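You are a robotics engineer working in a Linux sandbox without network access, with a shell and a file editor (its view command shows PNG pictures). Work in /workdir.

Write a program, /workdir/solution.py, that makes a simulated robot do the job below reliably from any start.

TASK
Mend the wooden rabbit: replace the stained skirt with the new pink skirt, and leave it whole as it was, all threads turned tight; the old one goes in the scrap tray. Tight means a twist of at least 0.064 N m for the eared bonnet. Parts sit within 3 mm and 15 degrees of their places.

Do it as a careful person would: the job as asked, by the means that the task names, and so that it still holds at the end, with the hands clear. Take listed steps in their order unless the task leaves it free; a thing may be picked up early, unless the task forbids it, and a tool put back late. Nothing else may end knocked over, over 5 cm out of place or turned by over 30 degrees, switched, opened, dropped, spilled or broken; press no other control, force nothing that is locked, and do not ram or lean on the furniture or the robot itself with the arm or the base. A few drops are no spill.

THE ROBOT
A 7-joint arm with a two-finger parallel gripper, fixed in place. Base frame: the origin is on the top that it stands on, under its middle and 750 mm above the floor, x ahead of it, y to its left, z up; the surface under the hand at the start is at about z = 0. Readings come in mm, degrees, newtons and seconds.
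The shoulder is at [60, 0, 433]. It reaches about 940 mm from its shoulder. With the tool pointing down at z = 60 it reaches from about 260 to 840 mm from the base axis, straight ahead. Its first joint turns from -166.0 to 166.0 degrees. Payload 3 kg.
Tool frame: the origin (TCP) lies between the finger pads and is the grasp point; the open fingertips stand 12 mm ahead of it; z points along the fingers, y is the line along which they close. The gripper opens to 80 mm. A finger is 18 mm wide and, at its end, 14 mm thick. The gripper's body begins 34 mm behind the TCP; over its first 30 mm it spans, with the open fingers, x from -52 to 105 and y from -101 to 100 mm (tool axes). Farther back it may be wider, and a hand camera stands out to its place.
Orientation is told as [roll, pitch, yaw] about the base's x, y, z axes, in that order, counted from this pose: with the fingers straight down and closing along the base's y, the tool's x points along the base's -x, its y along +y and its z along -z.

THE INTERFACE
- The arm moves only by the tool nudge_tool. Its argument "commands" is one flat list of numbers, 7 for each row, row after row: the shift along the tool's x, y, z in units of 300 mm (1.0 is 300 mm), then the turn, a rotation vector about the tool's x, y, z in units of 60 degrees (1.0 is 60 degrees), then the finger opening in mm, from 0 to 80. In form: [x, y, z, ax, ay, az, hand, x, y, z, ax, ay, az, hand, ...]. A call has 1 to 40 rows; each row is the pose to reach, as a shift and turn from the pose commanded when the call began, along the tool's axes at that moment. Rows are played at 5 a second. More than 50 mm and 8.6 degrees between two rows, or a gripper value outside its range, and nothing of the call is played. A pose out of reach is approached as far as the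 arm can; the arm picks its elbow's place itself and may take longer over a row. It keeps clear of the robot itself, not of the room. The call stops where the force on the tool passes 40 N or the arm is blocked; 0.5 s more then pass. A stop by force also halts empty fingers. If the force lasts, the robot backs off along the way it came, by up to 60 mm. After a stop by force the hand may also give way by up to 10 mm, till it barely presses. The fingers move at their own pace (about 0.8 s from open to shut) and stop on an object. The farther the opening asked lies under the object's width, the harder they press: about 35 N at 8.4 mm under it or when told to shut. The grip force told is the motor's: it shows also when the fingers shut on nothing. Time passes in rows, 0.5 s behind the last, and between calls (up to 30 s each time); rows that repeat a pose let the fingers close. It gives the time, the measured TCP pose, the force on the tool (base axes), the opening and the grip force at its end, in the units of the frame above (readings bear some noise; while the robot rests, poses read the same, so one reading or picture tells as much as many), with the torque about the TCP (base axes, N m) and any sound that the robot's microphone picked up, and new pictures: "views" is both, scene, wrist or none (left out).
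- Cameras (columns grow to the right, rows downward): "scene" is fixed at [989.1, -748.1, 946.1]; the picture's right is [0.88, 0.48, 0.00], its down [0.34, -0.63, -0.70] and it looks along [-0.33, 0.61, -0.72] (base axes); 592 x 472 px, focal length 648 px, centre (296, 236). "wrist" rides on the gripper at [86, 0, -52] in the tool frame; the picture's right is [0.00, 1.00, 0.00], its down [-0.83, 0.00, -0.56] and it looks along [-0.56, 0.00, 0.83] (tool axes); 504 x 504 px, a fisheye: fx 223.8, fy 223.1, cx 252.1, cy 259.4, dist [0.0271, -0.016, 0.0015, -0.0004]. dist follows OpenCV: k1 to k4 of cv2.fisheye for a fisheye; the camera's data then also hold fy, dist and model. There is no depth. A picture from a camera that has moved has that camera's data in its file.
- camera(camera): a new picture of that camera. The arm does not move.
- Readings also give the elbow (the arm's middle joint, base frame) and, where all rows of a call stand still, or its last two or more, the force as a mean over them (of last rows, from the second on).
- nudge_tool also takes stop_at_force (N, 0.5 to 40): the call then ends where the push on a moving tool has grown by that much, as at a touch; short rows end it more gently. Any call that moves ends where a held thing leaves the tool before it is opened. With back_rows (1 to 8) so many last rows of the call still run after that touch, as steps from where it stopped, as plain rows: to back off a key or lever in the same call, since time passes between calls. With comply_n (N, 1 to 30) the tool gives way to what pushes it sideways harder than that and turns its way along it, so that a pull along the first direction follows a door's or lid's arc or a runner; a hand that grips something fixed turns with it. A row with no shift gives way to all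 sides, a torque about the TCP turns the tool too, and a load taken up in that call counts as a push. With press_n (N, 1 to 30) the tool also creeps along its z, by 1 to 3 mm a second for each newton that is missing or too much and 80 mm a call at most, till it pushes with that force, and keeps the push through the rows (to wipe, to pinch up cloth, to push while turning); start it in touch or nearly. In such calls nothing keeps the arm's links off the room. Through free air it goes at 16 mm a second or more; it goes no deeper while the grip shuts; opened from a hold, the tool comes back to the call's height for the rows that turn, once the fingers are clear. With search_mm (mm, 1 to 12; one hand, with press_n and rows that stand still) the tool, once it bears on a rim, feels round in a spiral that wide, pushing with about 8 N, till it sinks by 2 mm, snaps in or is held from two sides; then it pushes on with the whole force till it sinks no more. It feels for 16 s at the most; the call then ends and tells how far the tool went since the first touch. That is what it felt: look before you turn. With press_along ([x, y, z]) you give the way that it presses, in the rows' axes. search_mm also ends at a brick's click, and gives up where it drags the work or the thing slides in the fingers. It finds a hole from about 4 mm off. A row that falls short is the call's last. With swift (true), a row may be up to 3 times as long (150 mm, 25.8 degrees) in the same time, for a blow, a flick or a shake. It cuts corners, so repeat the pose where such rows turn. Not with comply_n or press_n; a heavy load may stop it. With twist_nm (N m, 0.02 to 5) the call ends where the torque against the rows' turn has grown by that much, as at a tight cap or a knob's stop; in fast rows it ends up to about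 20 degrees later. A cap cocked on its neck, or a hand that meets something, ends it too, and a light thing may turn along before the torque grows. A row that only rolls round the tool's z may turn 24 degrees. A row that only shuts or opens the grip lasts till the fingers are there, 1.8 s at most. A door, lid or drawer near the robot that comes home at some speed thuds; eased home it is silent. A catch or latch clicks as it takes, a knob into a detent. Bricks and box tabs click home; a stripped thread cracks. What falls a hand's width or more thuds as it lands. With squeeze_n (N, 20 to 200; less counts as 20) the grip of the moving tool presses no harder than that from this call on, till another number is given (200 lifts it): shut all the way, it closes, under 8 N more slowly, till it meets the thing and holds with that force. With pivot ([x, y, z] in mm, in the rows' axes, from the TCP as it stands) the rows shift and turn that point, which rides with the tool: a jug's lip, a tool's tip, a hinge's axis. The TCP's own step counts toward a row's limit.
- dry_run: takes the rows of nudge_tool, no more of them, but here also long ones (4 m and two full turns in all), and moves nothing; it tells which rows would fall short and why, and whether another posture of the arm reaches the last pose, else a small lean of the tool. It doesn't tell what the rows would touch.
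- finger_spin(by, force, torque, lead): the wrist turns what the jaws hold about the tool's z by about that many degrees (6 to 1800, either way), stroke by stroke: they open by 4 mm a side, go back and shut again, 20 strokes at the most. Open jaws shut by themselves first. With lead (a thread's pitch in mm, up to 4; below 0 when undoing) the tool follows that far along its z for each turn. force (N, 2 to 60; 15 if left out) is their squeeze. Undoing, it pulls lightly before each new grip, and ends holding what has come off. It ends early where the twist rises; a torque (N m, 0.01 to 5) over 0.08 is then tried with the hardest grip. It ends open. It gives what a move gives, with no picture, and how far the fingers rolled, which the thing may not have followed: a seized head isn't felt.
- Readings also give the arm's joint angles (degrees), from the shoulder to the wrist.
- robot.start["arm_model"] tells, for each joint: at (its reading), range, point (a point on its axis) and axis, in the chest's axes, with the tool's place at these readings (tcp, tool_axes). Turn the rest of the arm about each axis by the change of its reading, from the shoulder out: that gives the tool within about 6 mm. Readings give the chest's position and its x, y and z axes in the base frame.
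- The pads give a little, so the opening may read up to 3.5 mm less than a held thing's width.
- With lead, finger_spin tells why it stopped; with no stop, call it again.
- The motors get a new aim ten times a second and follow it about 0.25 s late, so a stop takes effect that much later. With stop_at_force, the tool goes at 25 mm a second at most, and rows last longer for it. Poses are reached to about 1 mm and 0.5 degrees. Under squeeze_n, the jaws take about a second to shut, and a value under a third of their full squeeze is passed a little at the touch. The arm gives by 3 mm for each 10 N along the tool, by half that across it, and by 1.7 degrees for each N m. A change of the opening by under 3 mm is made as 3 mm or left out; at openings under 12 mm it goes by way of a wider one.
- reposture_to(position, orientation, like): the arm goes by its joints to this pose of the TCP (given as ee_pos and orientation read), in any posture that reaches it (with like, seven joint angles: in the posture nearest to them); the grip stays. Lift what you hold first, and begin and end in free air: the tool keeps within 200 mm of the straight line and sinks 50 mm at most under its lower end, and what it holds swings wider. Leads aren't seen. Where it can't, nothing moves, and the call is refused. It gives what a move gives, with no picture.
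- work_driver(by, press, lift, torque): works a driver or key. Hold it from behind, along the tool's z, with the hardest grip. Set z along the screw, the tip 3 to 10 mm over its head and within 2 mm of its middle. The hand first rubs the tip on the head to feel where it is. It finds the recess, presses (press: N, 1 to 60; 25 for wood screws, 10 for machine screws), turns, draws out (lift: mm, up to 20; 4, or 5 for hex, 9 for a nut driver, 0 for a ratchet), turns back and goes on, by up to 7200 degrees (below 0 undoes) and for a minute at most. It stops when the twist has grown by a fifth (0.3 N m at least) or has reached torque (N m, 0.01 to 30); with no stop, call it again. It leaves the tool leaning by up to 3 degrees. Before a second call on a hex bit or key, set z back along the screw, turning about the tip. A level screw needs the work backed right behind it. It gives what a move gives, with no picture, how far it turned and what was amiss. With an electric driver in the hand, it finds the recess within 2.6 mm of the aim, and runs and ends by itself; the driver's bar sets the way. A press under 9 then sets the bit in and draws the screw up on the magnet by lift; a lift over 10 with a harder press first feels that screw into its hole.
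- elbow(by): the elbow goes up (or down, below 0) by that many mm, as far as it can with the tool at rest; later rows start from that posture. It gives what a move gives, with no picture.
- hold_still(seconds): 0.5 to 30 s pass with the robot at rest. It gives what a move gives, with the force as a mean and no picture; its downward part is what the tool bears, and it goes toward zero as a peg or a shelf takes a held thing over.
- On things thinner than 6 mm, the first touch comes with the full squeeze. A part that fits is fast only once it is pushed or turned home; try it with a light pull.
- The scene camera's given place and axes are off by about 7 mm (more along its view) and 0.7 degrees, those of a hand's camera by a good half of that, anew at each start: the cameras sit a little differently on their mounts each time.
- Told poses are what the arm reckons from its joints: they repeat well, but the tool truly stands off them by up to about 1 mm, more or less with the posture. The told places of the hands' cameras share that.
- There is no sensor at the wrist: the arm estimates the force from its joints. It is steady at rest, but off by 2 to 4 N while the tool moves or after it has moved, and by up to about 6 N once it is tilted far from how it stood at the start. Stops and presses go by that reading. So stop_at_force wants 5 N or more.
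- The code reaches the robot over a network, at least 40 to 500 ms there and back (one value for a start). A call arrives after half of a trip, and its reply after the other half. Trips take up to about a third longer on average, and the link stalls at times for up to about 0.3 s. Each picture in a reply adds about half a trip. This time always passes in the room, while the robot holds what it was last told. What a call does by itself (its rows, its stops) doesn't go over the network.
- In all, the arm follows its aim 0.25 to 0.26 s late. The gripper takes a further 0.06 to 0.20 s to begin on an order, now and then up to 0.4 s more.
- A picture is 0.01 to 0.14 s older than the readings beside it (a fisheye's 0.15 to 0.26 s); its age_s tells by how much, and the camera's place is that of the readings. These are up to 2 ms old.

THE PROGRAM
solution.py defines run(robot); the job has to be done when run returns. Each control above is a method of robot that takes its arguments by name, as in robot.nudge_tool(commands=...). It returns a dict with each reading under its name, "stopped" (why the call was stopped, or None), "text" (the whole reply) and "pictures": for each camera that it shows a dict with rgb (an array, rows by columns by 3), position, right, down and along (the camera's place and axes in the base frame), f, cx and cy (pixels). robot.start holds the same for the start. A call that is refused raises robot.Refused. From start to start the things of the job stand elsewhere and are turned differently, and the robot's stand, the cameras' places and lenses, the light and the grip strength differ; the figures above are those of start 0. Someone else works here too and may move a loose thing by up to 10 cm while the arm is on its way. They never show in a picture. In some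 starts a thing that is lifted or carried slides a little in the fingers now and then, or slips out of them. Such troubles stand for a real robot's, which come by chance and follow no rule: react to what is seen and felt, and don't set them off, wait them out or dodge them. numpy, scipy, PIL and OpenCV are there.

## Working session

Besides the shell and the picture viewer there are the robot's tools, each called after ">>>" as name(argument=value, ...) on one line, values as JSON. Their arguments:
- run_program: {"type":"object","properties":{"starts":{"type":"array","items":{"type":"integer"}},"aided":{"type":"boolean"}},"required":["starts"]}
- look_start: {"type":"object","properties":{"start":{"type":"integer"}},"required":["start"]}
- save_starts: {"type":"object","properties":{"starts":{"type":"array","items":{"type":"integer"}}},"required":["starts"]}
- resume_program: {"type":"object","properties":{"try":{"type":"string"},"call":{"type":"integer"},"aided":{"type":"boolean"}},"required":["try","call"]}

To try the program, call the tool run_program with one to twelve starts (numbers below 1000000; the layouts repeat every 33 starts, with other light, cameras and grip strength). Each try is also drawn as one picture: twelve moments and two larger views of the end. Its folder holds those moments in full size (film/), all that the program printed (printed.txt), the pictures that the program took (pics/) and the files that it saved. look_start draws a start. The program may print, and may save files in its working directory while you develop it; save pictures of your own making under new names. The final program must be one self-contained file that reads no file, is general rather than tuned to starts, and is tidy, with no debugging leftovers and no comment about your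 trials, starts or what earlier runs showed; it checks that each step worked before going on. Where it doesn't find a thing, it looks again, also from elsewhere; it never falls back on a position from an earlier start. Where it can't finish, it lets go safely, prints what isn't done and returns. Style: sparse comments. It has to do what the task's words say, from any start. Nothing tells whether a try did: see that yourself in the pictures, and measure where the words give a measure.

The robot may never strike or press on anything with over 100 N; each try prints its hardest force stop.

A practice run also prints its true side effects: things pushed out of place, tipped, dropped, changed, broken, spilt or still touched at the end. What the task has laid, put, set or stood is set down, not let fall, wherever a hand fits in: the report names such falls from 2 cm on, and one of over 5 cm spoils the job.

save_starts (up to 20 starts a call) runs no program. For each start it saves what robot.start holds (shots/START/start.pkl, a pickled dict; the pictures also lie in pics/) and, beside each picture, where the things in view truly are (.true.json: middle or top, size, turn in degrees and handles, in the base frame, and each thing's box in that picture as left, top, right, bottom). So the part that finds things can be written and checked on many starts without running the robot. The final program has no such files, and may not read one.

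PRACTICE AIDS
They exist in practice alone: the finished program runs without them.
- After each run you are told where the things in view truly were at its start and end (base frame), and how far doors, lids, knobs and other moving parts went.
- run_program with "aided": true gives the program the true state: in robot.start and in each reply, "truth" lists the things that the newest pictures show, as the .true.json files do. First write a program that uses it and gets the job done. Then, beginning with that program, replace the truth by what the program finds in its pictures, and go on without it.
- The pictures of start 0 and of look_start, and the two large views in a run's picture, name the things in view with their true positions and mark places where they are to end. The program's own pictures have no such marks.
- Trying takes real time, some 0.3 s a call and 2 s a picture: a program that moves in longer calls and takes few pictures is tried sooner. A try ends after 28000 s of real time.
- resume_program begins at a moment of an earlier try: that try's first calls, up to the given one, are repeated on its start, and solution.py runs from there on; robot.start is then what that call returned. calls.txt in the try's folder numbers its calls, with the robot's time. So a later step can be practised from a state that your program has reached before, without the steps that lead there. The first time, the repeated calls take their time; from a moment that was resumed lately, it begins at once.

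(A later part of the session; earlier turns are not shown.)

>>> run_program(starts=[246,307,426,247,248,249,250,251,252,253])

```text
start 246: the program ran to its end; ended at 1239 s after 684 calls; force stops 0; side effects: none; picture: runs/064_start246/film.png
truly, at the start (base frame, mm): rabbit stand middle [269.0, 188.0, 86.0], turned 52.0 degrees; pink skirt middle [146.0, 225.0, 25.0], turned -22.0 degrees; blue bodice middle [272.0, 186.0, 91.0], turned 52.0 degrees; ruff collar middle [269.0, 188.0, 115.0], turned 52.0 degrees; wooden rabbit head middle [272.0, 185.0, 140.0], turned 52.0 degrees; eared bonnet middle [269.0, 188.0, 194.0], turned 52.0 degrees; stained skirt middle [269.0, 188.0, 47.0], turned 52.0 degrees; scrap tray top [343.0, 329.0, 4.0], turned 45.0 degrees; doll ear middle [-137.0, 402.0, 224.0], turned to 0.1 degrees (shut -60.0, open 60.0); ball of yarn middle [104.0, 486.0, 104.0], turned -115.0 degrees; ball of yarn middle [105.0, 392.0, 49.0], turned -128.0 degrees; ball of yarn middle [16.0, 459.0, 53.0], turned 65.0 degrees; wicker basket middle [113.0, 481.0, 43.0], turned -127.0 degrees; ball of yarn middle [198.0, 513.0, 55.0], turned 54.0 degrees; ball of yarn middle [111.0, 578.0, 48.0], turned -139.0 degrees; far doll arm middle [-150.0, 349.0, 67.0], turned to 0.0 degrees (shut -40.0, open 170.0)
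truly, at the end (base frame, mm): rabbit stand middle [269.0, 187.0, 86.0], turned 43.0 degrees; pink skirt middle [269.0, 186.0, 47.0], turned -3.0 degrees; blue bodice middle [272.0, 184.0, 91.0], turned 43.0 degrees; ruff collar middle [269.0, 188.0, 115.0], turned 46.0 degrees; wooden rabbit head middle [272.0, 184.0, 140.0], turned 44.0 degrees; eared bonnet middle [269.0, 187.0, 194.0], turned 44.0 degrees; stained skirt middle [345.0, 324.0, 29.0], turned 13.0 degrees; scrap tray top [342.0, 328.0, 4.0], turned 45.0 degrees; scrap tray middle [342.0, 328.0, 11.0], turned 45.0 degrees; ball of yarn middle [105.0, 391.0, 48.0], turned -129.0 degrees; ball of yarn middle [198.0, 513.0, 55.0], turned 54.0 degrees; ball of yarn middle [103.0, 486.0, 101.0], turned -117.0 degrees
truly, parts that move: doll ear turns from -60 (shut) to 60 (open) degrees: 0.1 at the start, 0.1 to 0.1 on the way, 0.1 at the end; far doll arm turns from -40 (shut) to 170 (open) degrees: 0 at the start, 0 to 0 on the way, 0 at the end; doll ear turns from -60 (shut) to 60 (open) degrees: 0.1 at the start, 0.1 to 0.1 on the way, 0.1 at the end; doll ear turns from -60 (shut) to 60 (open) degrees: 0.1 at the start, 0.1 to 0.1 on the way, 0.1 at the end
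Setback: the stained skirt is not where it was.

start 307: the program ran to its end; ended at 1018 s after 548 calls; force stops 0; side effects: none; picture: runs/064_start307/film.png
truly, at the start (base frame, mm): rabbit stand middle [342.0, -2.0, 86.0], turned -36.0 degrees; pink skirt middle [172.0, 69.0, 25.0], turned -104.0 degrees; blue bodice middle [340.0, -5.0, 91.0], turned -36.0 degrees; ruff collar middle [342.0, -2.0, 115.0], turned -36.0 degrees; wooden rabbit head middle [340.0, -5.0, 140.0], turned -36.0 degrees; eared bonnet middle [342.0, -2.0, 194.0], turned -36.0 degrees; stained skirt middle [342.0, -2.0, 47.0], turned -36.0 degrees; scrap tray top [525.0, -10.0, 4.0], turned 0.0 degrees
truly, at the end (base frame, mm): rabbit stand middle [341.0, -1.0, 86.0], turned -46.0 degrees; pink skirt middle [341.0, 0.0, 47.0], turned -149.0 degrees; blue bodice middle [339.0, -4.0, 91.0], turned -46.0 degrees; ruff collar middle [342.0, -1.0, 115.0], turned -44.0 degrees; wooden rabbit head middle [339.0, -4.0, 140.0], turned -46.0 degrees; eared bonnet middle [341.0, -1.0, 194.0], turned -47.0 degrees; stained skirt middle [513.0, -27.0, 29.0], turned -125.0 degrees; scrap tray top [525.0, -10.0, 4.0], turned 0.0 degrees; scrap tray middle [525.0, -10.0, 11.0], turned 0.0 degrees; ball of yarn middle [467.0, 271.0, 104.0], turned -160.0 degrees; ball of yarn middle [401.0, 202.0, 49.0], turned -173.0 degrees; ball of yarn middle [553.0, 223.0, 55.0], turned 9.0 degrees; wicker basket middle [470.0, 260.0, 43.0], turned -172.0 degrees; ball of yarn middle [386.0, 313.0, 53.0], turned 20.0 degrees; ball of yarn middle [537.0, 330.0, 48.0], turned 176.0 degrees
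truly, parts that move: doll ear turns from -60 (shut) to 60 (open) degrees: 0.1 at the start, 0.1 to 0.1 on the way, 0.1 at the end; doll ear turns from -60 (shut) to 60 (open) degrees: 0.1 at the start, 0.1 to 0.1 on the way, 0.1 at the end; far doll arm turns from -40 (shut) to 170 (open) degrees: 0 at the start, 0 to 0 on the way, 0 at the end; doll ear turns from -60 (shut) to 60 (open) degrees: 0.1 at the start, 0.1 to 0.1 on the way, 0.1 at the end

start 426: the program ran to its end; ended at 1392 s after 644 calls; force stops 0; side effects: none; picture: runs/064_start426/film.png
truly, at the start (base frame, mm): rabbit stand middle [298.0, -76.0, 86.0], turned -10.0 degrees; pink skirt middle [271.0, 37.0, 25.0], turned -109.0 degrees; blue bodice middle [297.0, -80.0, 91.0], turned -10.0 degrees; ruff collar middle [298.0, -76.0, 115.0], turned -10.0 degrees; wooden rabbit head middle [297.0, -80.0, 140.0], turned -10.0 degrees; eared bonnet middle [298.0, -76.0, 194.0], turned -10.0 degrees; stained skirt middle [298.0, -76.0, 47.0], turned -10.0 degrees; scrap tray top [525.0, -10.0, 4.0], turned 0.0 degrees; scrap tray middle [525.0, -10.0, 11.0], turned 0.0 degrees; ball of yarn middle [467.0, 270.0, 104.0], turned -160.0 degrees; ball of yarn middle [401.0, 202.0, 49.0], turned -173.0 degrees; ball of yarn middle [553.0, 223.0, 55.0], turned 9.0 degrees; wicker basket middle [470.0, 260.0, 43.0], turned -172.0 degrees; ball of yarn middle [386.0, 313.0, 53.0], turned 20.0 degrees; ball of yarn middle [537.0, 330.0, 48.0], turned 176.0 degrees; doll ear middle [237.0, 381.0, 224.0], turned to 0.1 degrees (shut -60.0, open 60.0)
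truly, at the end (base frame, mm): rabbit stand middle [299.0, -76.0, 86.0], turned -20.0 degrees; pink skirt middle [300.0, -76.0, 47.0], turned -175.0 degrees; blue bodice middle [299.0, -79.0, 91.0], turned -21.0 degrees; ruff collar middle [300.0, -76.0, 115.0], turned -19.0 degrees; wooden rabbit head middle [299.0, -79.0, 140.0], turned -20.0 degrees; eared bonnet middle [299.0, -76.0, 194.0], turned -21.0 degrees; stained skirt middle [525.0, -14.0, 29.0], turned -120.0 degrees; scrap tray top [525.0, -10.0, 4.0], turned 0.0 degrees; ball of yarn middle [401.0, 202.0, 49.0], turned -173.0 degrees; ball of yarn middle [467.0, 270.0, 104.0], turned -160.0 degrees; scrap tray middle [525.0, -10.0, 11.0], turned 0.0 degrees; doll ear middle [237.0, 381.0, 224.0], turned to 0.1 degrees (shut -60.0, open 60.0); ball of yarn middle [553.0, 223.0, 55.0], turned 9.0 degrees; ball of yarn middle [386.0, 313.0, 53.0], turned 20.0 degrees; wicker basket middle [470.0, 260.0, 43.0], turned -172.0 degrees; far doll arm middle [191.0, 353.0, 67.0], turned to 0.0 degrees (shut -40.0, open 170.0)
truly, parts that move: doll ear turns from -60 (shut) to 60 (open) degrees: 0.1 at the start, 0.1 to 0.1 on the way, 0.1 at the end; doll ear turns from -60 (shut) to 60 (open) degrees: 0.1 at the start, 0.1 to 0.1 on the way, 0.1 at the end; doll ear turns from -60 (shut) to 60 (open) degrees: 0.1 at the start, 0.1 to 0.1 on the way, 0.1 at the end; far doll arm turns from -40 (shut) to 170 (open) degrees: 0 at the start, 0 to 0 on the way, 0 at the end

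start 247: the program ran to its end; ended at 1278 s after 628 calls; force stops 0; side effects: none; picture: runs/064_start247/film.png
truly, at the start (base frame, mm): rabbit stand middle [434.0, 36.0, 86.0], turned 9.0 degrees; pink skirt middle [305.0, 18.0, 25.0], turned 142.0 degrees; blue bodice middle [434.0, 32.0, 91.0], turned 9.0 degrees; ruff collar middle [434.0, 36.0, 115.0], turned 9.0 degrees; wooden rabbit head middle [434.0, 32.0, 140.0], turned 9.0 degrees; eared bonnet middle [434.0, 36.0, 194.0], turned 9.0 degrees; stained skirt middle [434.0, 36.0, 47.0], turned 9.0 degrees; scrap tray top [575.0, -10.0, 4.0], turned 0.0 degrees; doll ear middle [287.0, 381.0, 224.0], turned to 0.1 degrees (shut -60.0, open 60.0); ball of yarn middle [517.0, 270.0, 104.0], turned -160.0 degrees; ball of yarn middle [451.0, 202.0, 49.0], turned -173.0 degrees; doll ear middle [290.0, 454.0, 224.0], turned to 0.1 degrees (shut -60.0, open 60.0); ball of yarn middle [436.0, 313.0, 53.0], turned 20.0 degrees; ball of yarn middle [603.0, 223.0, 55.0], turned 9.0 degrees; wicker basket middle [520.0, 260.0, 43.0], turned -172.0 degrees; far doll arm middle [241.0, 353.0, 67.0], turned to 0.0 degrees (shut -40.0, open 170.0)
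truly, at the end (base frame, mm): rabbit stand middle [432.0, 36.0, 86.0], turned 1.0 degrees; pink skirt middle [432.0, 37.0, 47.0], turned 120.0 degrees; blue bodice middle [431.0, 33.0, 91.0], turned 1.0 degrees; ruff collar middle [432.0, 37.0, 115.0], turned 158.0 degrees; wooden rabbit head middle [431.0, 33.0, 140.0], turned 3.0 degrees; eared bonnet middle [432.0, 36.0, 194.0], turned 1.0 degrees; stained skirt middle [582.0, 4.0, 29.0], turned 138.0 degrees; scrap tray top [575.0, -10.0, 4.0], turned 0.0 degrees; scrap tray middle [575.0, -10.0, 11.0], turned 0.0 degrees; ball of yarn middle [517.0, 270.0, 104.0], turned -160.0 degrees; ball of yarn middle [603.0, 223.0, 55.0], turned 9.0 degrees; ball of yarn middle [451.0, 202.0, 49.0], turned -173.0 degrees; wicker basket middle [520.0, 260.0, 43.0], turned -172.0 degrees; ball of yarn middle [436.0, 313.0, 53.0], turned 20.0 degrees; ball of yarn middle [587.0, 330.0, 48.0], turned 176.0 degrees
truly, parts that move: doll ear turns from -60 (shut) to 60 (open) degrees: 0.1 at the start, 0.1 to 0.1 on the way, 0.1 at the end; doll ear turns from -60 (shut) to 60 (open) degrees: 0.1 at the start, 0.1 to 0.1 on the way, 0.1 at the end; far doll arm turns from -40 (shut) to 170 (open) degrees: 0 at the start, 0 to 0 on the way, 0 at the end; doll ear turns from -60 (shut) to 60 (open) degrees: 0.1 at the start, 0.1 to 0.1 on the way, 0.1 at the end
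Setback: the fingers missed the collar.

start 248: the program ran to its end; ended at 1277 s after 588 calls; force stops 0; side effects: none; picture: runs/064_start248/film.png
truly, at the start (base frame, mm): rabbit stand middle [657.0, -56.0, 86.0], turned 29.0 degrees; pink skirt middle [570.0, -184.0, 25.0], turned 13.0 degrees; blue bodice middle [659.0, -59.0, 91.0], turned 29.0 degrees; ruff collar middle [657.0, -56.0, 115.0], turned 29.0 degrees; wooden rabbit head middle [659.0, -59.0, 140.0], turned 29.0 degrees; eared bonnet middle [657.0, -56.0, 194.0], turned 29.0 degrees; stained skirt middle [657.0, -56.0, 47.0], turned 29.0 degrees; scrap tray top [660.0, 125.0, 4.0], turned 90.0 degrees; doll ear middle [269.0, -163.0, 224.0], turned to 0.1 degrees (shut -60.0, open 60.0); doll ear middle [195.0, -161.0, 224.0], turned to 0.1 degrees (shut -60.0, open 60.0); far doll arm middle [297.0, -209.0, 67.0], turned to 0.0 degrees (shut -40.0, open 170.0); felt rabbit doll middle [230.0, -211.0, 106.0], turned -90.0 degrees; pink ribbon roll middle [351.0, -336.0, 19.0], turned -90.0 degrees; lace roll middle [335.0, -299.0, 18.0], turned -90.0 degrees; grey ribbon roll middle [310.0, -285.0, 20.0], turned -90.0 degrees; doll skirt middle [227.0, -235.0, 50.0], its own corners [[177.0, -216.0, 6.0], [168.0, -348.0, 36.0], [268.0, -344.0, 33.0], [278.0, -169.0, 11.0]], 49% lying open
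truly, at the end (base frame, mm): rabbit stand middle [662.0, -53.0, 86.0], turned 14.0 degrees; pink skirt middle [661.0, -53.0, 47.0], turned -36.0 degrees; blue bodice middle [663.0, -56.0, 91.0], turned 14.0 degrees; ruff collar middle [662.0, -52.0, 115.0], turned 115.0 degrees; wooden rabbit head middle [663.0, -56.0, 140.0], turned 11.0 degrees; eared bonnet middle [662.0, -53.0, 194.0], turned 9.0 degrees; stained skirt middle [645.0, 133.0, 29.0], turned 95.0 degrees; scrap tray top [660.0, 125.0, 4.0], turned 90.0 degrees; ball of yarn middle [379.0, 67.0, 104.0], turned -70.0 degrees; ball of yarn middle [448.0, 1.0, 49.0], turned -83.0 degrees; ball of yarn middle [427.0, 153.0, 55.0], turned 99.0 degrees; scrap tray middle [660.0, 125.0, 11.0], turned 90.0 degrees; wicker basket middle [390.0, 70.0, 43.0], turned -82.0 degrees; ball of yarn middle [337.0, -14.0, 53.0], turned 110.0 degrees; ball of yarn middle [320.0, 137.0, 48.0], turned -94.0 degrees; doll ear middle [269.0, -163.0, 224.0], turned to 0.1 degrees (shut -60.0, open 60.0)
truly, parts that move: doll ear turns from -60 (shut) to 60 (open) degrees: 0.1 at the start, 0.1 to 0.1 on the way, 0.1 at the end; doll ear turns from -60 (shut) to 60 (open) degrees: 0.1 at the start, 0.1 to 0.1 on the way, 0.1 at the end; far doll arm turns from -40 (shut) to 170 (open) degrees: 0 at the start, 0 to 0 on the way, 0 at the end; doll ear turns from -60 (shut) to 60 (open) degrees: 0.1 at the start, 0.1 to 0.1 on the way, 0.1 at the end; doll leg turns from -12 (shut) to 85 (open) degrees: -0.1 at the start, -0.1 to -0.1 on the way, -0.1 at the end
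Setback: the part slipped in the fingers.

start 249: the program ran to its end; ended at 1223 s after 633 calls; force stops 0; side effects: none; picture: runs/064_start249/film.png
truly, at the start (base frame, mm): rabbit stand middle [401.0, 31.0, 86.0], turned 14.0 degrees; pink skirt middle [284.0, 27.0, 25.0], turned -55.0 degrees; blue bodice middle [402.0, 27.0, 91.0], turned 14.0 degrees; ruff collar middle [401.0, 31.0, 115.0], turned 14.0 degrees; wooden rabbit head middle [402.0, 27.0, 140.0], turned 14.0 degrees; eared bonnet middle [401.0, 31.0, 194.0], turned 14.0 degrees; stained skirt middle [401.0, 31.0, 47.0], turned 14.0 degrees; scrap tray top [575.0, -10.0, 4.0], turned 0.0 degrees; doll ear middle [287.0, 381.0, 224.0], turned to 0.1 degrees (shut -60.0, open 60.0); ball of yarn middle [517.0, 270.0, 104.0], turned -160.0 degrees; ball of yarn middle [451.0, 202.0, 49.0], turned -173.0 degrees; doll ear middle [290.0, 454.0, 224.0], turned to 0.1 degrees (shut -60.0, open 60.0); ball of yarn middle [436.0, 313.0, 53.0], turned 20.0 degrees; ball of yarn middle [603.0, 223.0, 55.0], turned 9.0 degrees; wicker basket middle [520.0, 260.0, 43.0], turned -172.0 degrees; ball of yarn middle [587.0, 330.0, 48.0], turned 176.0 degrees
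truly, at the end (base frame, mm): rabbit stand middle [404.0, 28.0, 86.0], turned 7.0 degrees; pink skirt middle [404.0, 28.0, 47.0], turned -45.0 degrees; blue bodice middle [405.0, 24.0, 91.0], turned 8.0 degrees; ruff collar middle [405.0, 28.0, 115.0], turned 8.0 degrees; wooden rabbit head middle [405.0, 24.0, 140.0], turned 9.0 degrees; eared bonnet middle [404.0, 28.0, 194.0], turned 7.0 degrees; stained skirt middle [574.0, 4.0, 29.0], turned 175.0 degrees; scrap tray top [575.0, -10.0, 4.0], turned 0.0 degrees; scrap tray middle [575.0, -10.0, 11.0], turned 0.0 degrees; ball of yarn middle [451.0, 202.0, 49.0], turned -173.0 degrees; ball of yarn middle [517.0, 270.0, 104.0], turned -160.0 degrees; ball of yarn middle [603.0, 223.0, 55.0], turned 9.0 degrees
truly, parts that move: doll ear turns from -60 (shut) to 60 (open) degrees: 0.1 at the start, 0.1 to 0.1 on the way, 0.1 at the end; doll ear turns from -60 (shut) to 60 (open) degrees: 0.1 at the start, 0.1 to 0.1 on the way, 0.1 at the end; far doll arm turns from -40 (shut) to 170 (open) degrees: 0 at the start, 0 to 0 on the way, 0 at the end; doll ear turns from -60 (shut) to 60 (open) degrees: 0.1 at the start, 0.1 to 0.1 on the way, 0.1 at the end
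Setback: a pose was out of reach.
Setback: the bonnet is not tight yet.

start 250: the program ran to its end; ended at 1322 s after 571 calls; force stops 0; side effects: none; picture: runs/064_start250/film.png
truly, at the start (base frame, mm): rabbit stand middle [672.0, -12.0, 86.0], turned 98.0 degrees; pink skirt middle [653.0, -221.0, 25.0], turned -164.0 degrees; blue bodice middle [676.0, -12.0, 91.0], turned 98.0 degrees; ruff collar middle [672.0, -12.0, 115.0], turned 98.0 degrees; wooden rabbit head middle [676.0, -12.0, 140.0], turned 98.0 degrees; eared bonnet middle [672.0, -12.0, 194.0], turned 98.0 degrees; stained skirt middle [672.0, -12.0, 47.0], turned 98.0 degrees; scrap tray top [660.0, 125.0, 4.0], turned 90.0 degrees; doll ear middle [269.0, -163.0, 224.0], turned to 0.1 degrees (shut -60.0, open 60.0); doll ear middle [195.0, -161.0, 224.0], turned to 0.1 degrees (shut -60.0, open 60.0); far doll arm middle [297.0, -209.0, 67.0], turned to 0.0 degrees (shut -40.0, open 170.0); felt rabbit doll middle [230.0, -211.0, 106.0], turned -90.0 degrees; lace roll middle [335.0, -299.0, 18.0], turned -90.0 degrees; grey ribbon roll middle [310.0, -285.0, 20.0], turned -90.0 degrees; pink ribbon roll middle [351.0, -336.0, 19.0], turned -90.0 degrees; ball of yarn middle [448.0, 1.0, 49.0], turned -83.0 degrees
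truly, at the end (base frame, mm): rabbit stand middle [675.0, -13.0, 86.0], turned 88.0 degrees; pink skirt middle [674.0, -12.0, 47.0], turned -14.0 degrees; blue bodice middle [678.0, -13.0, 91.0], turned 87.0 degrees; ruff collar middle [675.0, -12.0, 115.0], turned 90.0 degrees; wooden rabbit head middle [678.0, -12.0, 140.0], turned 87.0 degrees; eared bonnet middle [675.0, -13.0, 194.0], turned 86.0 degrees; stained skirt middle [646.0, 135.0, 29.0], turned -48.0 degrees; scrap tray top [660.0, 125.0, 4.0], turned 90.0 degrees; doll ear middle [269.0, -163.0, 224.0], turned to 0.1 degrees (shut -60.0, open 60.0); ball of yarn middle [448.0, 1.0, 49.0], turned -83.0 degrees; ball of yarn middle [379.0, 67.0, 104.0], turned -70.0 degrees; ball of yarn middle [337.0, -14.0, 53.0], turned 110.0 degrees; far doll arm middle [297.0, -209.0, 67.0], turned to 0.0 degrees (shut -40.0, open 170.0); wicker basket middle [390.0, 70.0, 43.0], turned -82.0 degrees; scrap tray middle [660.0, 125.0, 11.0], turned 90.0 degrees; lace roll middle [335.0, -299.0, 18.0], turned -90.0 degrees
truly, parts that move: doll ear turns from -60 (shut) to 60 (open) degrees: 0.1 at the start, 0.1 to 0.1 on the way, 0.1 at the end; doll ear turns from -60 (shut) to 60 (open) degrees: 0.1 at the start, 0.1 to 0.1 on the way, 0.1 at the end; far doll arm turns from -40 (shut) to 170 (open) degrees: 0 at the start, 0 to 0 on the way, 0 at the end; doll ear turns from -60 (shut) to 60 (open) degrees: 0.1 at the start, 0.1 to 0.1 on the way, 0.1 at the end; doll leg turns from -12 (shut) to 85 (open) degrees: -0.1 at the start, -0.1 to -0.1 on the way, -0.1 at the end

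start 251: the program ran to its end; ended at 1141 s after 561 calls; force stops 0; side effects: none; picture: runs/064_start251/film.png
truly, at the start (base frame, mm): rabbit stand middle [635.0, -21.0, 86.0], turned 110.0 degrees; pink skirt middle [607.0, -201.0, 25.0], turned 37.0 degrees; blue bodice middle [639.0, -19.0, 91.0], turned 110.0 degrees; ruff collar middle [635.0, -21.0, 115.0], turned 110.0 degrees; wooden rabbit head middle [639.0, -19.0, 140.0], turned 110.0 degrees; eared bonnet middle [635.0, -21.0, 194.0], turned 110.0 degrees; stained skirt middle [635.0, -21.0, 47.0], turned 110.0 degrees; scrap tray top [660.0, 125.0, 4.0], turned 90.0 degrees; ball of yarn middle [379.0, 67.0, 104.0], turned -70.0 degrees; ball of yarn middle [427.0, 153.0, 55.0], turned 99.0 degrees; ball of yarn middle [320.0, 137.0, 48.0], turned -94.0 degrees; ball of yarn middle [448.0, 1.0, 49.0], turned -83.0 degrees; wicker basket middle [390.0, 70.0, 43.0], turned -82.0 degrees; ball of yarn middle [337.0, -14.0, 53.0], turned 110.0 degrees; doll ear middle [269.0, -163.0, 224.0], turned to 0.1 degrees (shut -60.0, open 60.0); scrap tray middle [660.0, 125.0, 11.0], turned 90.0 degrees
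truly, at the end (base frame, mm): rabbit stand middle [636.0, -24.0, 86.0], turned 100.0 degrees; pink skirt middle [636.0, -25.0, 47.0], turned 32.0 degrees; blue bodice middle [639.0, -24.0, 91.0], turned 100.0 degrees; ruff collar middle [636.0, -25.0, 115.0], turned 111.0 degrees; wooden rabbit head middle [640.0, -25.0, 140.0], turned 100.0 degrees; eared bonnet middle [636.0, -24.0, 194.0], turned 101.0 degrees; stained skirt middle [675.0, 115.0, 29.0], turned 135.0 degrees; scrap tray top [660.0, 125.0, 4.0], turned 90.0 degrees; ball of yarn middle [448.0, 1.0, 49.0], turned -83.0 degrees; doll ear middle [269.0, -163.0, 224.0], turned to 0.1 degrees (shut -60.0, open 60.0); ball of yarn middle [379.0, 67.0, 104.0], turned -70.0 degrees; ball of yarn middle [337.0, -14.0, 53.0], turned 110.0 degrees; scrap tray middle [660.0, 125.0, 11.0], turned 90.0 degrees; far doll arm middle [297.0, -209.0, 67.0], turned to 0.0 degrees (shut -40.0, open 170.0); wicker basket middle [390.0, 70.0, 43.0], turned -82.0 degrees; doll ear middle [195.0, -161.0, 224.0], turned to 0.1 degrees (shut -60.0, open 60.0)
truly, parts that move: doll ear turns from -60 (shut) to 60 (open) degrees: 0.1 at the start, 0.1 to 0.1 on the way, 0.1 at the end; doll ear turns from -60 (shut) to 60 (open) degrees: 0.1 at the start, 0.1 to 0.1 on the way, 0.1 at the end; doll ear turns from -60 (shut) to 60 (open) degrees: 0.1 at the start, 0.1 to 0.1 on the way, 0.1 at the end; far doll arm turns from -40 (shut) to 170 (open) degrees: 0 at the start, 0 to 0 on the way, 0 at the end; doll leg turns from -12 (shut) to 85 (open) degrees: -0.1 at the start, -0.1 to -0.1 on the way, -0.1 at the end
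Setback: the part slipped in the fingers.

start 252: the program ran to its end; ended at 1066 s after 552 calls; force stops 0; side effects: none; picture: runs/064_start252/film.png
truly, at the start (base frame, mm): rabbit stand middle [647.0, -124.0, 86.0], turned 141.0 degrees; pink skirt middle [583.0, -266.0, 25.0], turned 94.0 degrees; blue bodice middle [650.0, -121.0, 91.0], turned 141.0 degrees; ruff collar middle [647.0, -124.0, 115.0], turned 141.0 degrees; wooden rabbit head middle [650.0, -121.0, 140.0], turned 141.0 degrees; eared bonnet middle [647.0, -124.0, 194.0], turned 141.0 degrees; stained skirt middle [647.0, -124.0, 47.0], turned 141.0 degrees; scrap tray top [660.0, 125.0, 4.0], turned 90.0 degrees; ball of yarn middle [379.0, 67.0, 104.0], turned -70.0 degrees; ball of yarn middle [448.0, 1.0, 49.0], turned -83.0 degrees; ball of yarn middle [427.0, 153.0, 55.0], turned 99.0 degrees; wicker basket middle [390.0, 70.0, 43.0], turned -82.0 degrees; doll ear middle [269.0, -163.0, 224.0], turned to 0.1 degrees (shut -60.0, open 60.0); ball of yarn middle [337.0, -14.0, 53.0], turned 110.0 degrees; ball of yarn middle [320.0, 137.0, 48.0], turned -94.0 degrees; scrap tray middle [660.0, 125.0, 11.0], turned 90.0 degrees
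truly, at the end (base frame, mm): rabbit stand middle [651.0, -127.0, 86.0], turned 134.0 degrees; pink skirt middle [651.0, -127.0, 47.0], turned 56.0 degrees; blue bodice middle [653.0, -124.0, 91.0], turned 133.0 degrees; ruff collar middle [650.0, -126.0, 115.0], turned 132.0 degrees; wooden rabbit head middle [653.0, -124.0, 140.0], turned 134.0 degrees; eared bonnet middle [651.0, -127.0, 194.0], turned 133.0 degrees; stained skirt middle [652.0, 130.0, 29.0], turned -138.0 degrees; scrap tray top [660.0, 125.0, 4.0], turned 90.0 degrees; scrap tray middle [660.0, 125.0, 11.0], turned 90.0 degrees; ball of yarn middle [448.0, 1.0, 49.0], turned -83.0 degrees; ball of yarn middle [379.0, 67.0, 104.0], turned -70.0 degrees; ball of yarn middle [427.0, 153.0, 55.0], turned 99.0 degrees; wicker basket middle [390.0, 70.0, 43.0], turned -82.0 degrees; ball of yarn middle [337.0, -14.0, 53.0], turned 110.0 degrees; doll ear middle [269.0, -163.0, 224.0], turned to 0.1 degrees (shut -60.0, open 60.0)
truly, parts that move: doll ear turns from -60 (shut) to 60 (open) degrees: 0.1 at the start, 0.1 to 0.1 on the way, 0.1 at the end; doll ear turns from -60 (shut) to 60 (open) degrees: 0.1 at the start, 0.1 to 0.1 on the way, 0.1 at the end; doll ear turns from -60 (shut) to 60 (open) degrees: 0.1 at the start, 0.1 to 0.1 on the way, 0.1 at the end; far doll arm turns from -40 (shut) to 170 (open) degrees: 0 at the start, 0 to 0 on the way, 0 at the end; doll leg turns from -12 (shut) to 85 (open) degrees: -0.1 at the start, -0.1 to -0.1 on the way, -0.1 at the end

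start 253: the program ran to its end; ended at 1268 s after 584 calls; force stops 0; side effects: none; picture: runs/064_start253/film.png
truly, at the start (base frame, mm): rabbit stand middle [666.0, -183.0, 86.0], turned 96.0 degrees; pink skirt middle [734.0, -20.0, 25.0], turned -17.0 degrees; blue bodice middle [670.0, -183.0, 91.0], turned 96.0 degrees; ruff collar middle [666.0, -183.0, 115.0], turned 96.0 degrees; wooden rabbit head middle [670.0, -183.0, 140.0], turned 96.0 degrees; eared bonnet middle [666.0, -183.0, 194.0], turned 96.0 degrees; stained skirt middle [666.0, -183.0, 47.0], turned 96.0 degrees; scrap tray top [660.0, 125.0, 4.0], turned 90.0 degrees; doll ear middle [269.0, -163.0, 224.0], turned to 0.1 degrees (shut -60.0, open 60.0); doll ear middle [195.0, -161.0, 224.0], turned to 0.1 degrees (shut -60.0, open 60.0); far doll arm middle [297.0, -209.0, 67.0], turned to 0.0 degrees (shut -40.0, open 170.0); felt rabbit doll middle [230.0, -211.0, 106.0], turned -90.0 degrees; doll skirt middle [227.0, -235.0, 50.0], its own corners [[177.0, -216.0, 6.0], [168.0, -348.0, 36.0], [268.0, -344.0, 33.0], [278.0, -169.0, 11.0]], 49% lying open; grey ribbon roll middle [310.0, -285.0, 20.0], turned -90.0 degrees; lace roll middle [335.0, -299.0, 18.0], turned -90.0 degrees; pink ribbon roll middle [351.0, -336.0, 19.0], turned -90.0 degrees
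truly, at the end (base frame, mm): rabbit stand middle [669.0, -181.0, 86.0], turned 81.0 degrees; pink skirt middle [669.0, -180.0, 47.0], turned -30.0 degrees; blue bodice middle [672.0, -181.0, 91.0], turned 81.0 degrees; ruff collar middle [668.0, -180.0, 115.0], turned 81.0 degrees; wooden rabbit head middle [672.0, -181.0, 140.0], turned 81.0 degrees; eared bonnet middle [669.0, -181.0, 194.0], turned 81.0 degrees; stained skirt middle [674.0, 116.0, 29.0], turned 175.0 degrees; scrap tray top [660.0, 125.0, 4.0], turned 90.0 degrees; scrap tray middle [660.0, 125.0, 11.0], turned 90.0 degrees; ball of yarn middle [448.0, 1.0, 49.0], turned -83.0 degrees; ball of yarn middle [379.0, 67.0, 104.0], turned -70.0 degrees
truly, parts that move: doll ear turns from -60 (shut) to 60 (open) degrees: 0.1 at the start, 0.1 to 0.1 on the way, 0.1 at the end; doll ear turns from -60 (shut) to 60 (open) degrees: 0.1 at the start, 0.1 to 0.1 on the way, 0.1 at the end; far doll arm turns from -40 (shut) to 170 (open) degrees: 0 at the start, 0 to 0 on the way, 0 at the end; doll ear turns from -60 (shut) to 60 (open) degrees: 0.1 at the start, 0.1 to 0.1 on the way, 0.1 at the end; doll leg turns from -12 (shut) to 85 (open) degrees: -0.1 at the start, -0.1 to -0.1 on the way, -0.1 at the end
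Setback: the bonnet is not where it was.
```

View /workdir/runs/064_start248/film.png

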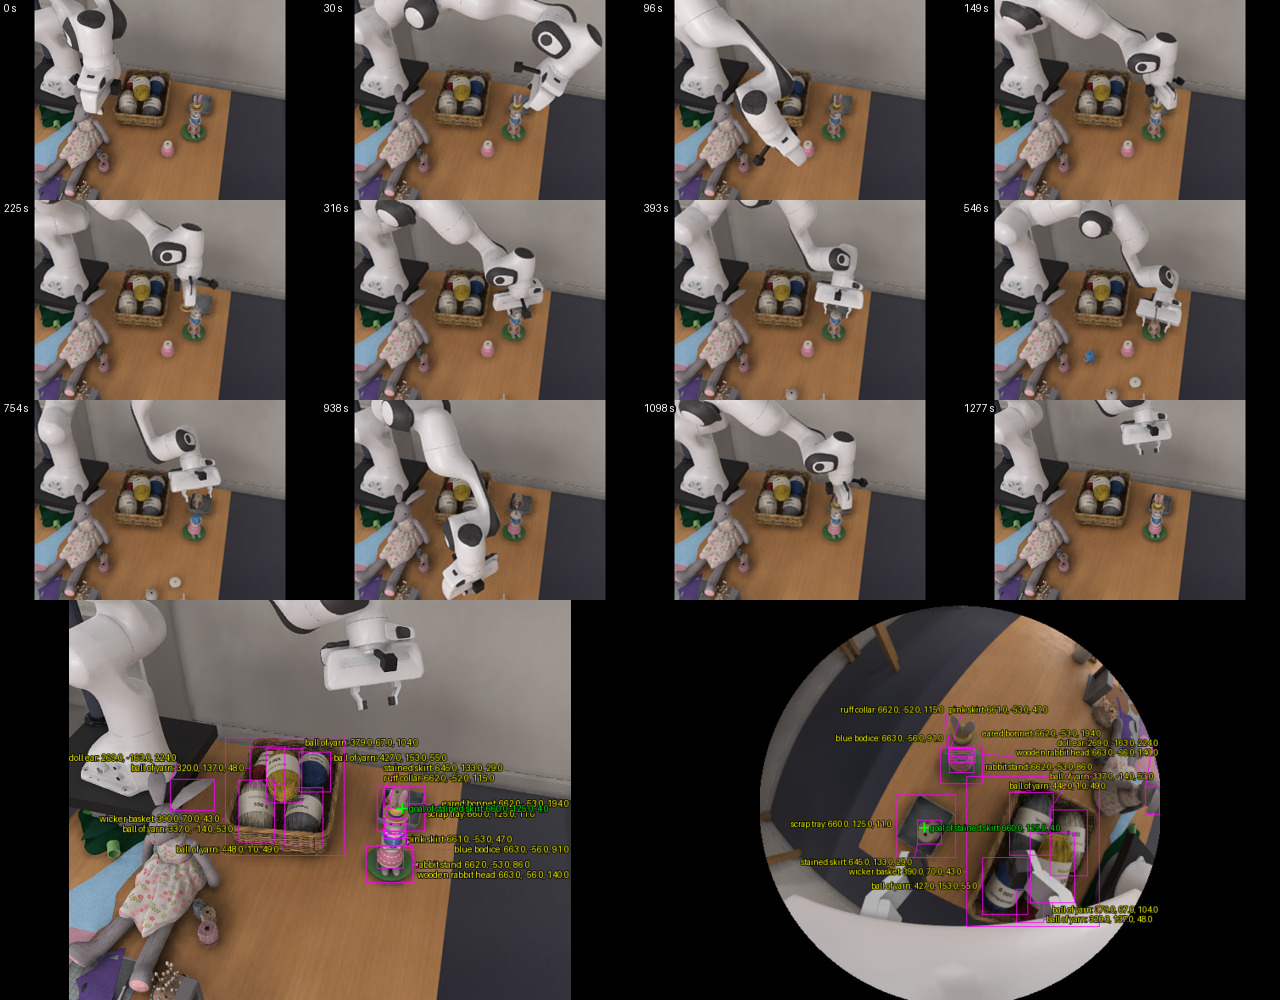

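```bash
cd /workdir; for r in 249 248 247 253 251; do echo == $r; cat runs/064_start$r/printed.txt | cut -c1-200 | head -8; done; ls runs/064_start249; grep -n -i "short\|refus" runs/064_start249/calls.txt | cut -c1-250 | head; sed -n 1,5p runs/064_start249/calls.txt | cut -c1-250
```

```text
== 249
Setback: a pose was out of reach.
Setback: the bonnet is not tight yet.
== 248
Setback: the part slipped in the fingers.
== 247
Setback: the fingers missed the collar.
== 253
Setback: the bonnet is not where it was.
== 251
Setback: the part slipped in the fingers.
calls.txt
film
film.png
pics
printed.txt
solution.py
1 0.5 s camera
2 3.6 s reposture_to
3 4.7 s hold_still
4 4.8 s camera
5 7.6 s reposture_to
```

```bash
cd /workdir; cat src/00_head.py src/20_arm.py src/30_room.py
```

```text
"""Mend the wooden rabbit: take it apart, swap the stained skirt for the pink one, rebuild it."""
import copy
from contextlib import suppress
from dataclasses import dataclass, replace
from itertools import product

import cv2
import numpy as np
from scipy import ndimage
from scipy.spatial.transform import Rotation

UP = np.array([0.0, 0.0, 1.0])
DOWN = np.diag([-1.0, 1.0, -1.0])
CAMERA, FINGERTIP = np.array([86.0, 0, -52]), np.array([-9.0, 0, 12])
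CAMERA_AXES = np.array([[0, 1, 0], [-0.828, 0, -0.561], [-0.561, 0, 0.828]])
# The robot's own stand: a slab (middle, half sizes) on a round foot, and a mast (place, radius).
SLAB, FOOT, MAST = (np.array([-30, 45, 85]), np.array([171, 176, 16])), 125, (np.array([-170, 172]), 45)


class Trouble(Exception):
    """A step that did not work out."""


def unit(v):
    return v / np.maximum(np.linalg.norm(v, axis=-1, keepdims=True), 1e-9)


def wrap(angle, period=360):
    return (angle + period / 2) % period - period / 2


def ray(heading):
    h = np.radians(heading)
    return np.stack([np.cos(h), np.sin(h), 0 * h], -1)


def bearing(v):
    return np.degrees(np.arctan2(v[1], v[0]))


def at(p, z):
    return np.array([p[0], p[1], z], float)


def turn(rotvec):
    return Rotation.from_rotvec(rotvec, degrees=True).as_matrix()


def rotvec(R):
    return Rotation.from_matrix(R).as_rotvec(degrees=True)


def under_slab(points, margin):
    return (np.abs(points - SLAB[0]) < SLAB[1] + margin)[..., :2].all(-1)


def slab_depth(origin, rays):
    """How many of their own lengths the rays go till they meet the slab."""
    faces = (SLAB[0] + np.outer((-1, 1), SLAB[1]) - origin) / (rays[..., None, :] + 1e-9)
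    enter, leave = faces.min(-2).max(-1), faces.max(-2).min(-1)
    return np.where((enter > 0) & (enter < leave), enter, np.inf)


def aim(heading, dip):
    """Tool axes for fingers that point along a heading, dip degrees below level, camera on top."""
    u, d = ray(heading), np.radians(dip)
    z = u * np.cos(d) - UP * np.sin(d)
    x = u * np.sin(d) + UP * np.cos(d)
    return np.stack([x, np.cross(z, x), z], -1)


# ---------------------------------------------------------------- moving the arm

CARRY = 10  # mm a row: a part is carried slowly
GENTLE, FIRM = 20, 200  # squeeze: a firm one throws a rounded part far if it slips


class Slip(Trouble):
    """The held part has left the fingers."""


class Bump(Trouble):
    """The arm has run into something."""


class OutOfReach(Trouble):
    """The arm has stopped short of a pose."""


class NoWay(Trouble):
    """The arm can't get to where it is wanted."""


class Arm:
    """Keeps the commanded pose (p, R) apart from the measured one (tcp, tool).

    An opening under `least` means that the held part is gone."""

    def __init__(self, robot):
        self.robot, self.kin = robot, Kinematics(robot.start)
        self.opening, self.least, self.mount = 80, -1, np.zeros(6)
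        self.cast = colour_cast(robot.start["pictures"]["wrist"])
        self.read(robot.start)
        self.sync()

    @property
    def loaded(self):
        return self.least > 0

    def read(self, reply):
        self.reply, self.width = reply, reply["width"]
        self.q, self.tcp = np.array(reply["joint angles"]), np.array(reply["ee_pos"], float)
        self.tool = Rotation.from_euler("xyz", reply["orientation"], degrees=True).as_matrix() @ DOWN

    def sync(self):
        self.p, self.R = self.tcp, self.tool

    def rows(self, poses):
        rows = [[*self.R.T @ (p - self.p) / 300, *rotvec(self.R.T @ R) / 60, self.opening] for p, R in poses]
        return np.ravel(rows).tolist()

    def follow(self, poses, **options):
        """Plays the poses; tells whether a touch ended them."""
        for i in range(0, len(poses), 40):
            chunk = poses[i:i + 40]
            self.read(self.robot.nudge_tool(commands=self.rows(chunk), **options))
            try:
                self.check()
            except Trouble as trouble:
                self.sync()
                if "stop_at_force" in options and isinstance(trouble, Bump):
                    return True
                raise
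            self.p, self.R = chunk[-1]
        return False

    def line(self, p, R, step):
        shift, spin = p - self.p, rotvec(R @ self.R.T)
        count = int(np.ceil(max(np.linalg.norm(shift) / step, np.linalg.norm(spin) / 7, 1)))
        return [(self.p + shift * i / count, turn(spin * i / count) @ self.R) for i in range(1, count + 1)]

    def move(self, p, R=None, step=None, **options):
        return self.follow(self.line(p, self.R if R is None else R, step or (CARRY if self.loaded else 30)), **options)

    def feel(self, p, R=None, step=5, force=6, **options):
        """A guarded move; tells whether it met something."""
        return self.move(p, R, step, stop_at_force=force, **options)

    def reach(self, p, R=None, force=7, **options):
        """A guarded move that has to get there. The force reading is noisy, so a stop counts only if it repeats."""
        for attempt in range(5):
            before = self.tcp
            if not self.feel(p, R, force=force, **options):
                return
            if attempt and np.linalg.norm(self.tcp - before) < 1.5:
                break
        raise Trouble("something is in the hand's way")

    def lower(self, p, slack=4):
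        """Goes down until something bears, which should be no more than `slack` over p."""
        if self.p[2] > p[2] + slack + 2:
            self.reach(p + (slack + 2) * UP)
        for _ in range(6):
            before = self.tcp[2]
            if not self.feel(p - 20 * UP, step=1.5, force=5):
                raise Trouble("the part found nothing to stand on")
            if self.tcp[2] < p[2] + 2 or before - self.tcp[2] < 0.5:
                break
        if self.tcp[2] > p[2] + slack:
            raise Trouble("the part would not go down")

    def settle(self):
        """Takes out what the arm lags behind its command."""
        p, R = self.p, self.R
        self.move(2 * p - self.tcp, R @ self.tool.T @ R)
        self.p, self.R = p, R

    def wiggle(self, p):
        """Rubs in small circles round p."""
        self.follow([(p + 1.2 * ray(heading), self.R) for heading in range(0, 540, 36)] + [(p, self.R)])

    def roll(self, angle, press=0, pitch=0, rate=8):
        """Turns about the upright, rising as on a thread and held down by `press` meanwhile."""
        angles = np.linspace(0, angle, int(np.ceil(abs(angle) / rate)) + 1)
        poses = [(self.p + pitch * a / 360 * UP, turn(a * UP) @ self.R) for a in angles]
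        self.follow([(p - press * UP, R) for p, R in poses] + poses[-1:])

    def fingers(self, opening, squeeze=FIRM):
        self.opening = opening
        self.follow([(self.p, self.R)], squeeze_n=squeeze)

    def glide(self, q):
        """Takes the tool slowly along the way that it would go to the posture."""
        p, R = self.kin.forward(np.linspace(self.q, q, 41))[:2]
        rows = (np.linalg.norm(np.diff(p, axis=0), axis=1).sum() / CARRY
                + np.linalg.norm(rotvec(R[1:] @ R[:-1].swapaxes(1, 2)), axis=1).sum() / 5)
        picks = np.linspace(40, 0, min(int(rows) + 1, 40), endpoint=False).astype(int)[::-1]
        self.read(self.robot.nudge_tool(commands=self.rows(zip(p[picks], R[picks]))))
        self.sync()
        with suppress(OutOfReach):
            self.check()

    def reposture(self, q, longest=70):
        """Goes to a posture by the joints, in steps short enough to keep to the straight way between them."""
        longest = min(longest, 25) if self.loaded else longest
        begin, count = self.q, int((np.abs(q - self.q) / (1, 1, 1, 1, 1, 1, 2.5)).max() // longest) + 1
        for i in range(1, count + 1):
            like = begin + (q - begin) * i / count
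            p, R = (value[0] for value in self.kin.forward(like[None])[:2])
            orientation = Rotation.from_matrix(R @ DOWN).as_euler("xyz", degrees=True)
            try:
                if self.loaded:
                    self.glide(like)
                self.read(self.robot.reposture_to(position=p.tolist(), orientation=orientation.tolist(), like=like.tolist()))
            except self.robot.Refused:
                if longest < 20:
                    raise
                return self.reposture(q, longest / 2)
            self.sync()
            self.check()

    def check(self):
        stopped = self.reply["stopped"]
        if "held thing" in (stopped or "") or self.width < self.least:
            raise Slip("the part slipped in the fingers")
        if stopped:
            raise Bump(stopped)
        if "out of reach" in self.reply["text"]:
            raise OutOfReach("a pose was out of reach")

    def wait(self, seconds=0.5):
        self.read(self.robot.hold_still(seconds=seconds))

    def look(self):
        self.wait()
        self.check()
        return View(self.robot.camera(camera="wrist")["pictures"]["wrist"], self.cast, self.mount, self.width)


# ---------------------------------------------------------------- what stands about

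CELL, LAYER, CLUTTER, CEILING = 5, 4, 285, 480


def plain_ground(view):
    """Masks of the bare table, and of the table and the floor: large even areas, wooden or dark."""
    light = view.tone[..., 2]
    grain = cv2.GaussianBlur((light - cv2.GaussianBlur(light, (0, 0), 2)) ** 2, (0, 0), 1.2)
    wood = np.linalg.norm(cv2.blur(view.tone[..., :2], (3, 3)) - TONES[TABLE][:2], axis=-1) < 0.14
    masks = []
    for kind, least in ((wood, 300), (~wood & (light < -0.3), 4000)):
        areas, _ = ndimage.label(ndimage.binary_opening(kind & (grain < 0.03 ** 2) & (view.open > 0), iterations=2))
        large = (areas > 0) & (np.bincount(areas.ravel())[areas] > least)
        masks.append(ndimage.binary_dilation(large, iterations=2))
    return np.float32(masks[0]), np.float32(masks[0] | masks[1])


def stereo_heights(views, grid):
    """For each pixel of each view, the height at which the other views agree with it; huge if at none."""
    size, window = (2 * len(grid),) * 2, (9, 9)
    pixels = np.dstack(np.indices(views[0].open.shape)[::-1])[1::3, 1::3]
    slopes = [rays[..., :2] / np.maximum(-rays[..., 2:], 0.05) for rays in (view.rays(pixels) for view in views)]
    bests, heights = (np.full((len(views), *pixels.shape[:2]), value, np.float32) for value in (0.5, 1000))
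    for z in range(0, CLUTTER, 5):
        maps = [cv2.resize(view.project(grid + z * UP), size) for view in views]
        seen = [cv2.blur(lookup(view.open, m), window) > 0.99 for view, m in zip(views, maps)]
        detail = [lookup(view.tone[..., 2], m) for view, m in zip(views, maps)]
        detail = [d - cv2.blur(d, window) for d in detail]
        detail = [d * s / np.sqrt(cv2.blur(d * d, window) + 0.02 ** 2) for d, s in zip(detail, seen)]
        for view, mine, slope, best, height in zip(views, detail, slopes, bests, heights):
            agree = np.sort([cv2.blur(mine * other, window) for other in detail if other is not mine], 0)[-2:].mean(0)
            places = view.origin[:2] + slope * (view.origin[2] - z) - grid[0, 0, :2]
            score = cv2.blur(lookup(agree, places[..., ::-1] * 2 / CELL + 0.5), (3, 3))
            height[score > best] = z
            best[:] = np.maximum(best, score)
    heights = ndimage.grey_opening(ndimage.median_filter(heights, (1, 3, 3)), (1, 5, 5))
    return [cv2.resize(h, views[0].open.shape, interpolation=cv2.INTER_NEAREST) for h in heights]


class Room:
    """A height map round the rabbit. What has not been seen counts as tall clutter."""

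    def __init__(self, centre, lens):
        self.grid, self.lens = square(500, CELL) + at(centre, 0), lens
        self.set(np.full(self.grid.shape[:2], CLUTTER), np.zeros(self.grid.shape[:2], bool))

    def chart(self, views, things):
        """Lowers the map wherever the views see through to something farther; the things are left out."""
        levels = np.arange(10, CLUTTER, 10)
        under = np.min([thing.footprint(self.grid) for thing in things], 0) < 14
        slab = under_slab(self.grid, 15)
        votes, sights = np.zeros((2, len(levels), *under.shape))
        wood = under.copy()
        for view, surface in zip(views, stereo_heights(views, self.grid)):
            table, ground = plain_ground(view)
            wood |= view.sample(table, self.grid)[0] > 0.5
            for i, z in enumerate(levels):
                pixels = view.project(self.grid + z * UP)
                seen = lookup(view.open, pixels) > 0.99
                sights[i] += seen
                votes[i] += seen * (2 * lookup(ground, pixels) + (lookup(surface, pixels, cv2.INTER_NEAREST) < z))
        heights, standing = np.zeros(under.shape), np.ones_like(under)
        for z, solid, sure in zip(levels, (votes < 1.9) & ~under & ~slab, sights >= 3):
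            standing = ndimage.binary_opening(solid & ndimage.binary_dilation(standing), np.ones((2, 2)))
            standing = ndimage.binary_dilation(standing, iterations=4, mask=solid & sure)
            heights[standing] = z + 5
        self.set(heights, wood & (heights == 0) & ~slab)

    def set(self, heights, bare):
        """`inland` tells how far a place lies inside the bare part of the table, `brink` how far from the table's edge."""
        self.brink = ndimage.distance_transform_edt(bare | (heights > 0)) * CELL
        self.inland = (ndimage.distance_transform_edt(bare) - ndimage.distance_transform_edt(~bare)) * CELL
        heights[[0, -1]] = heights[:, [0, -1]] = CLUTTER
        self.heights, self.spaces = heights, np.full((*heights.shape, CEILING // LAYER), np.inf, np.float32)
        for level in range(15, CLUTTER + 1, 10):
            beside = cv2.distanceTransform(np.uint8(heights <= level - 5), cv2.DIST_L2, 5)[..., None] * CELL
            over = np.maximum(np.arange(LAYER / 2, CEILING, LAYER, dtype=np.float32) - level, 0)
            np.minimum(self.spaces, np.sqrt(beside ** 2 + over ** 2), out=self.spaces)

    def cells(self, points):
        index = np.rint((points[..., :2] - self.grid[0, 0, :2]) / CELL).astype(int)
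        return tuple(np.moveaxis(np.clip(index, 0, len(self.grid) - 1), -1, 0))

    def gaps(self, centres, radii, things):
        """How far each sphere stays from everything but the table itself. The map is rough, so a gap to it counts less."""
        layers = np.clip(centres[..., 2], 0, CEILING - 1).astype(int) // LAYER
        gaps = [0.6 * self.spaces[(*self.cells(centres), layers)] + 0.4 * radii,
                np.linalg.norm(np.maximum(np.abs(centres - SLAB[0]) - SLAB[1], 0), axis=-1),
                np.hypot(np.linalg.norm(centres[..., :2], axis=-1) - FOOT, np.maximum(centres[..., 2] - SLAB[0][2], 0)),
                np.linalg.norm(centres[..., :2] - MAST[0], axis=-1) - MAST[1],
                np.linalg.norm(centres - self.lens, axis=-1) - 70]
        return np.min(gaps + [thing.distance(centres) for thing in things], 0) - radii
```

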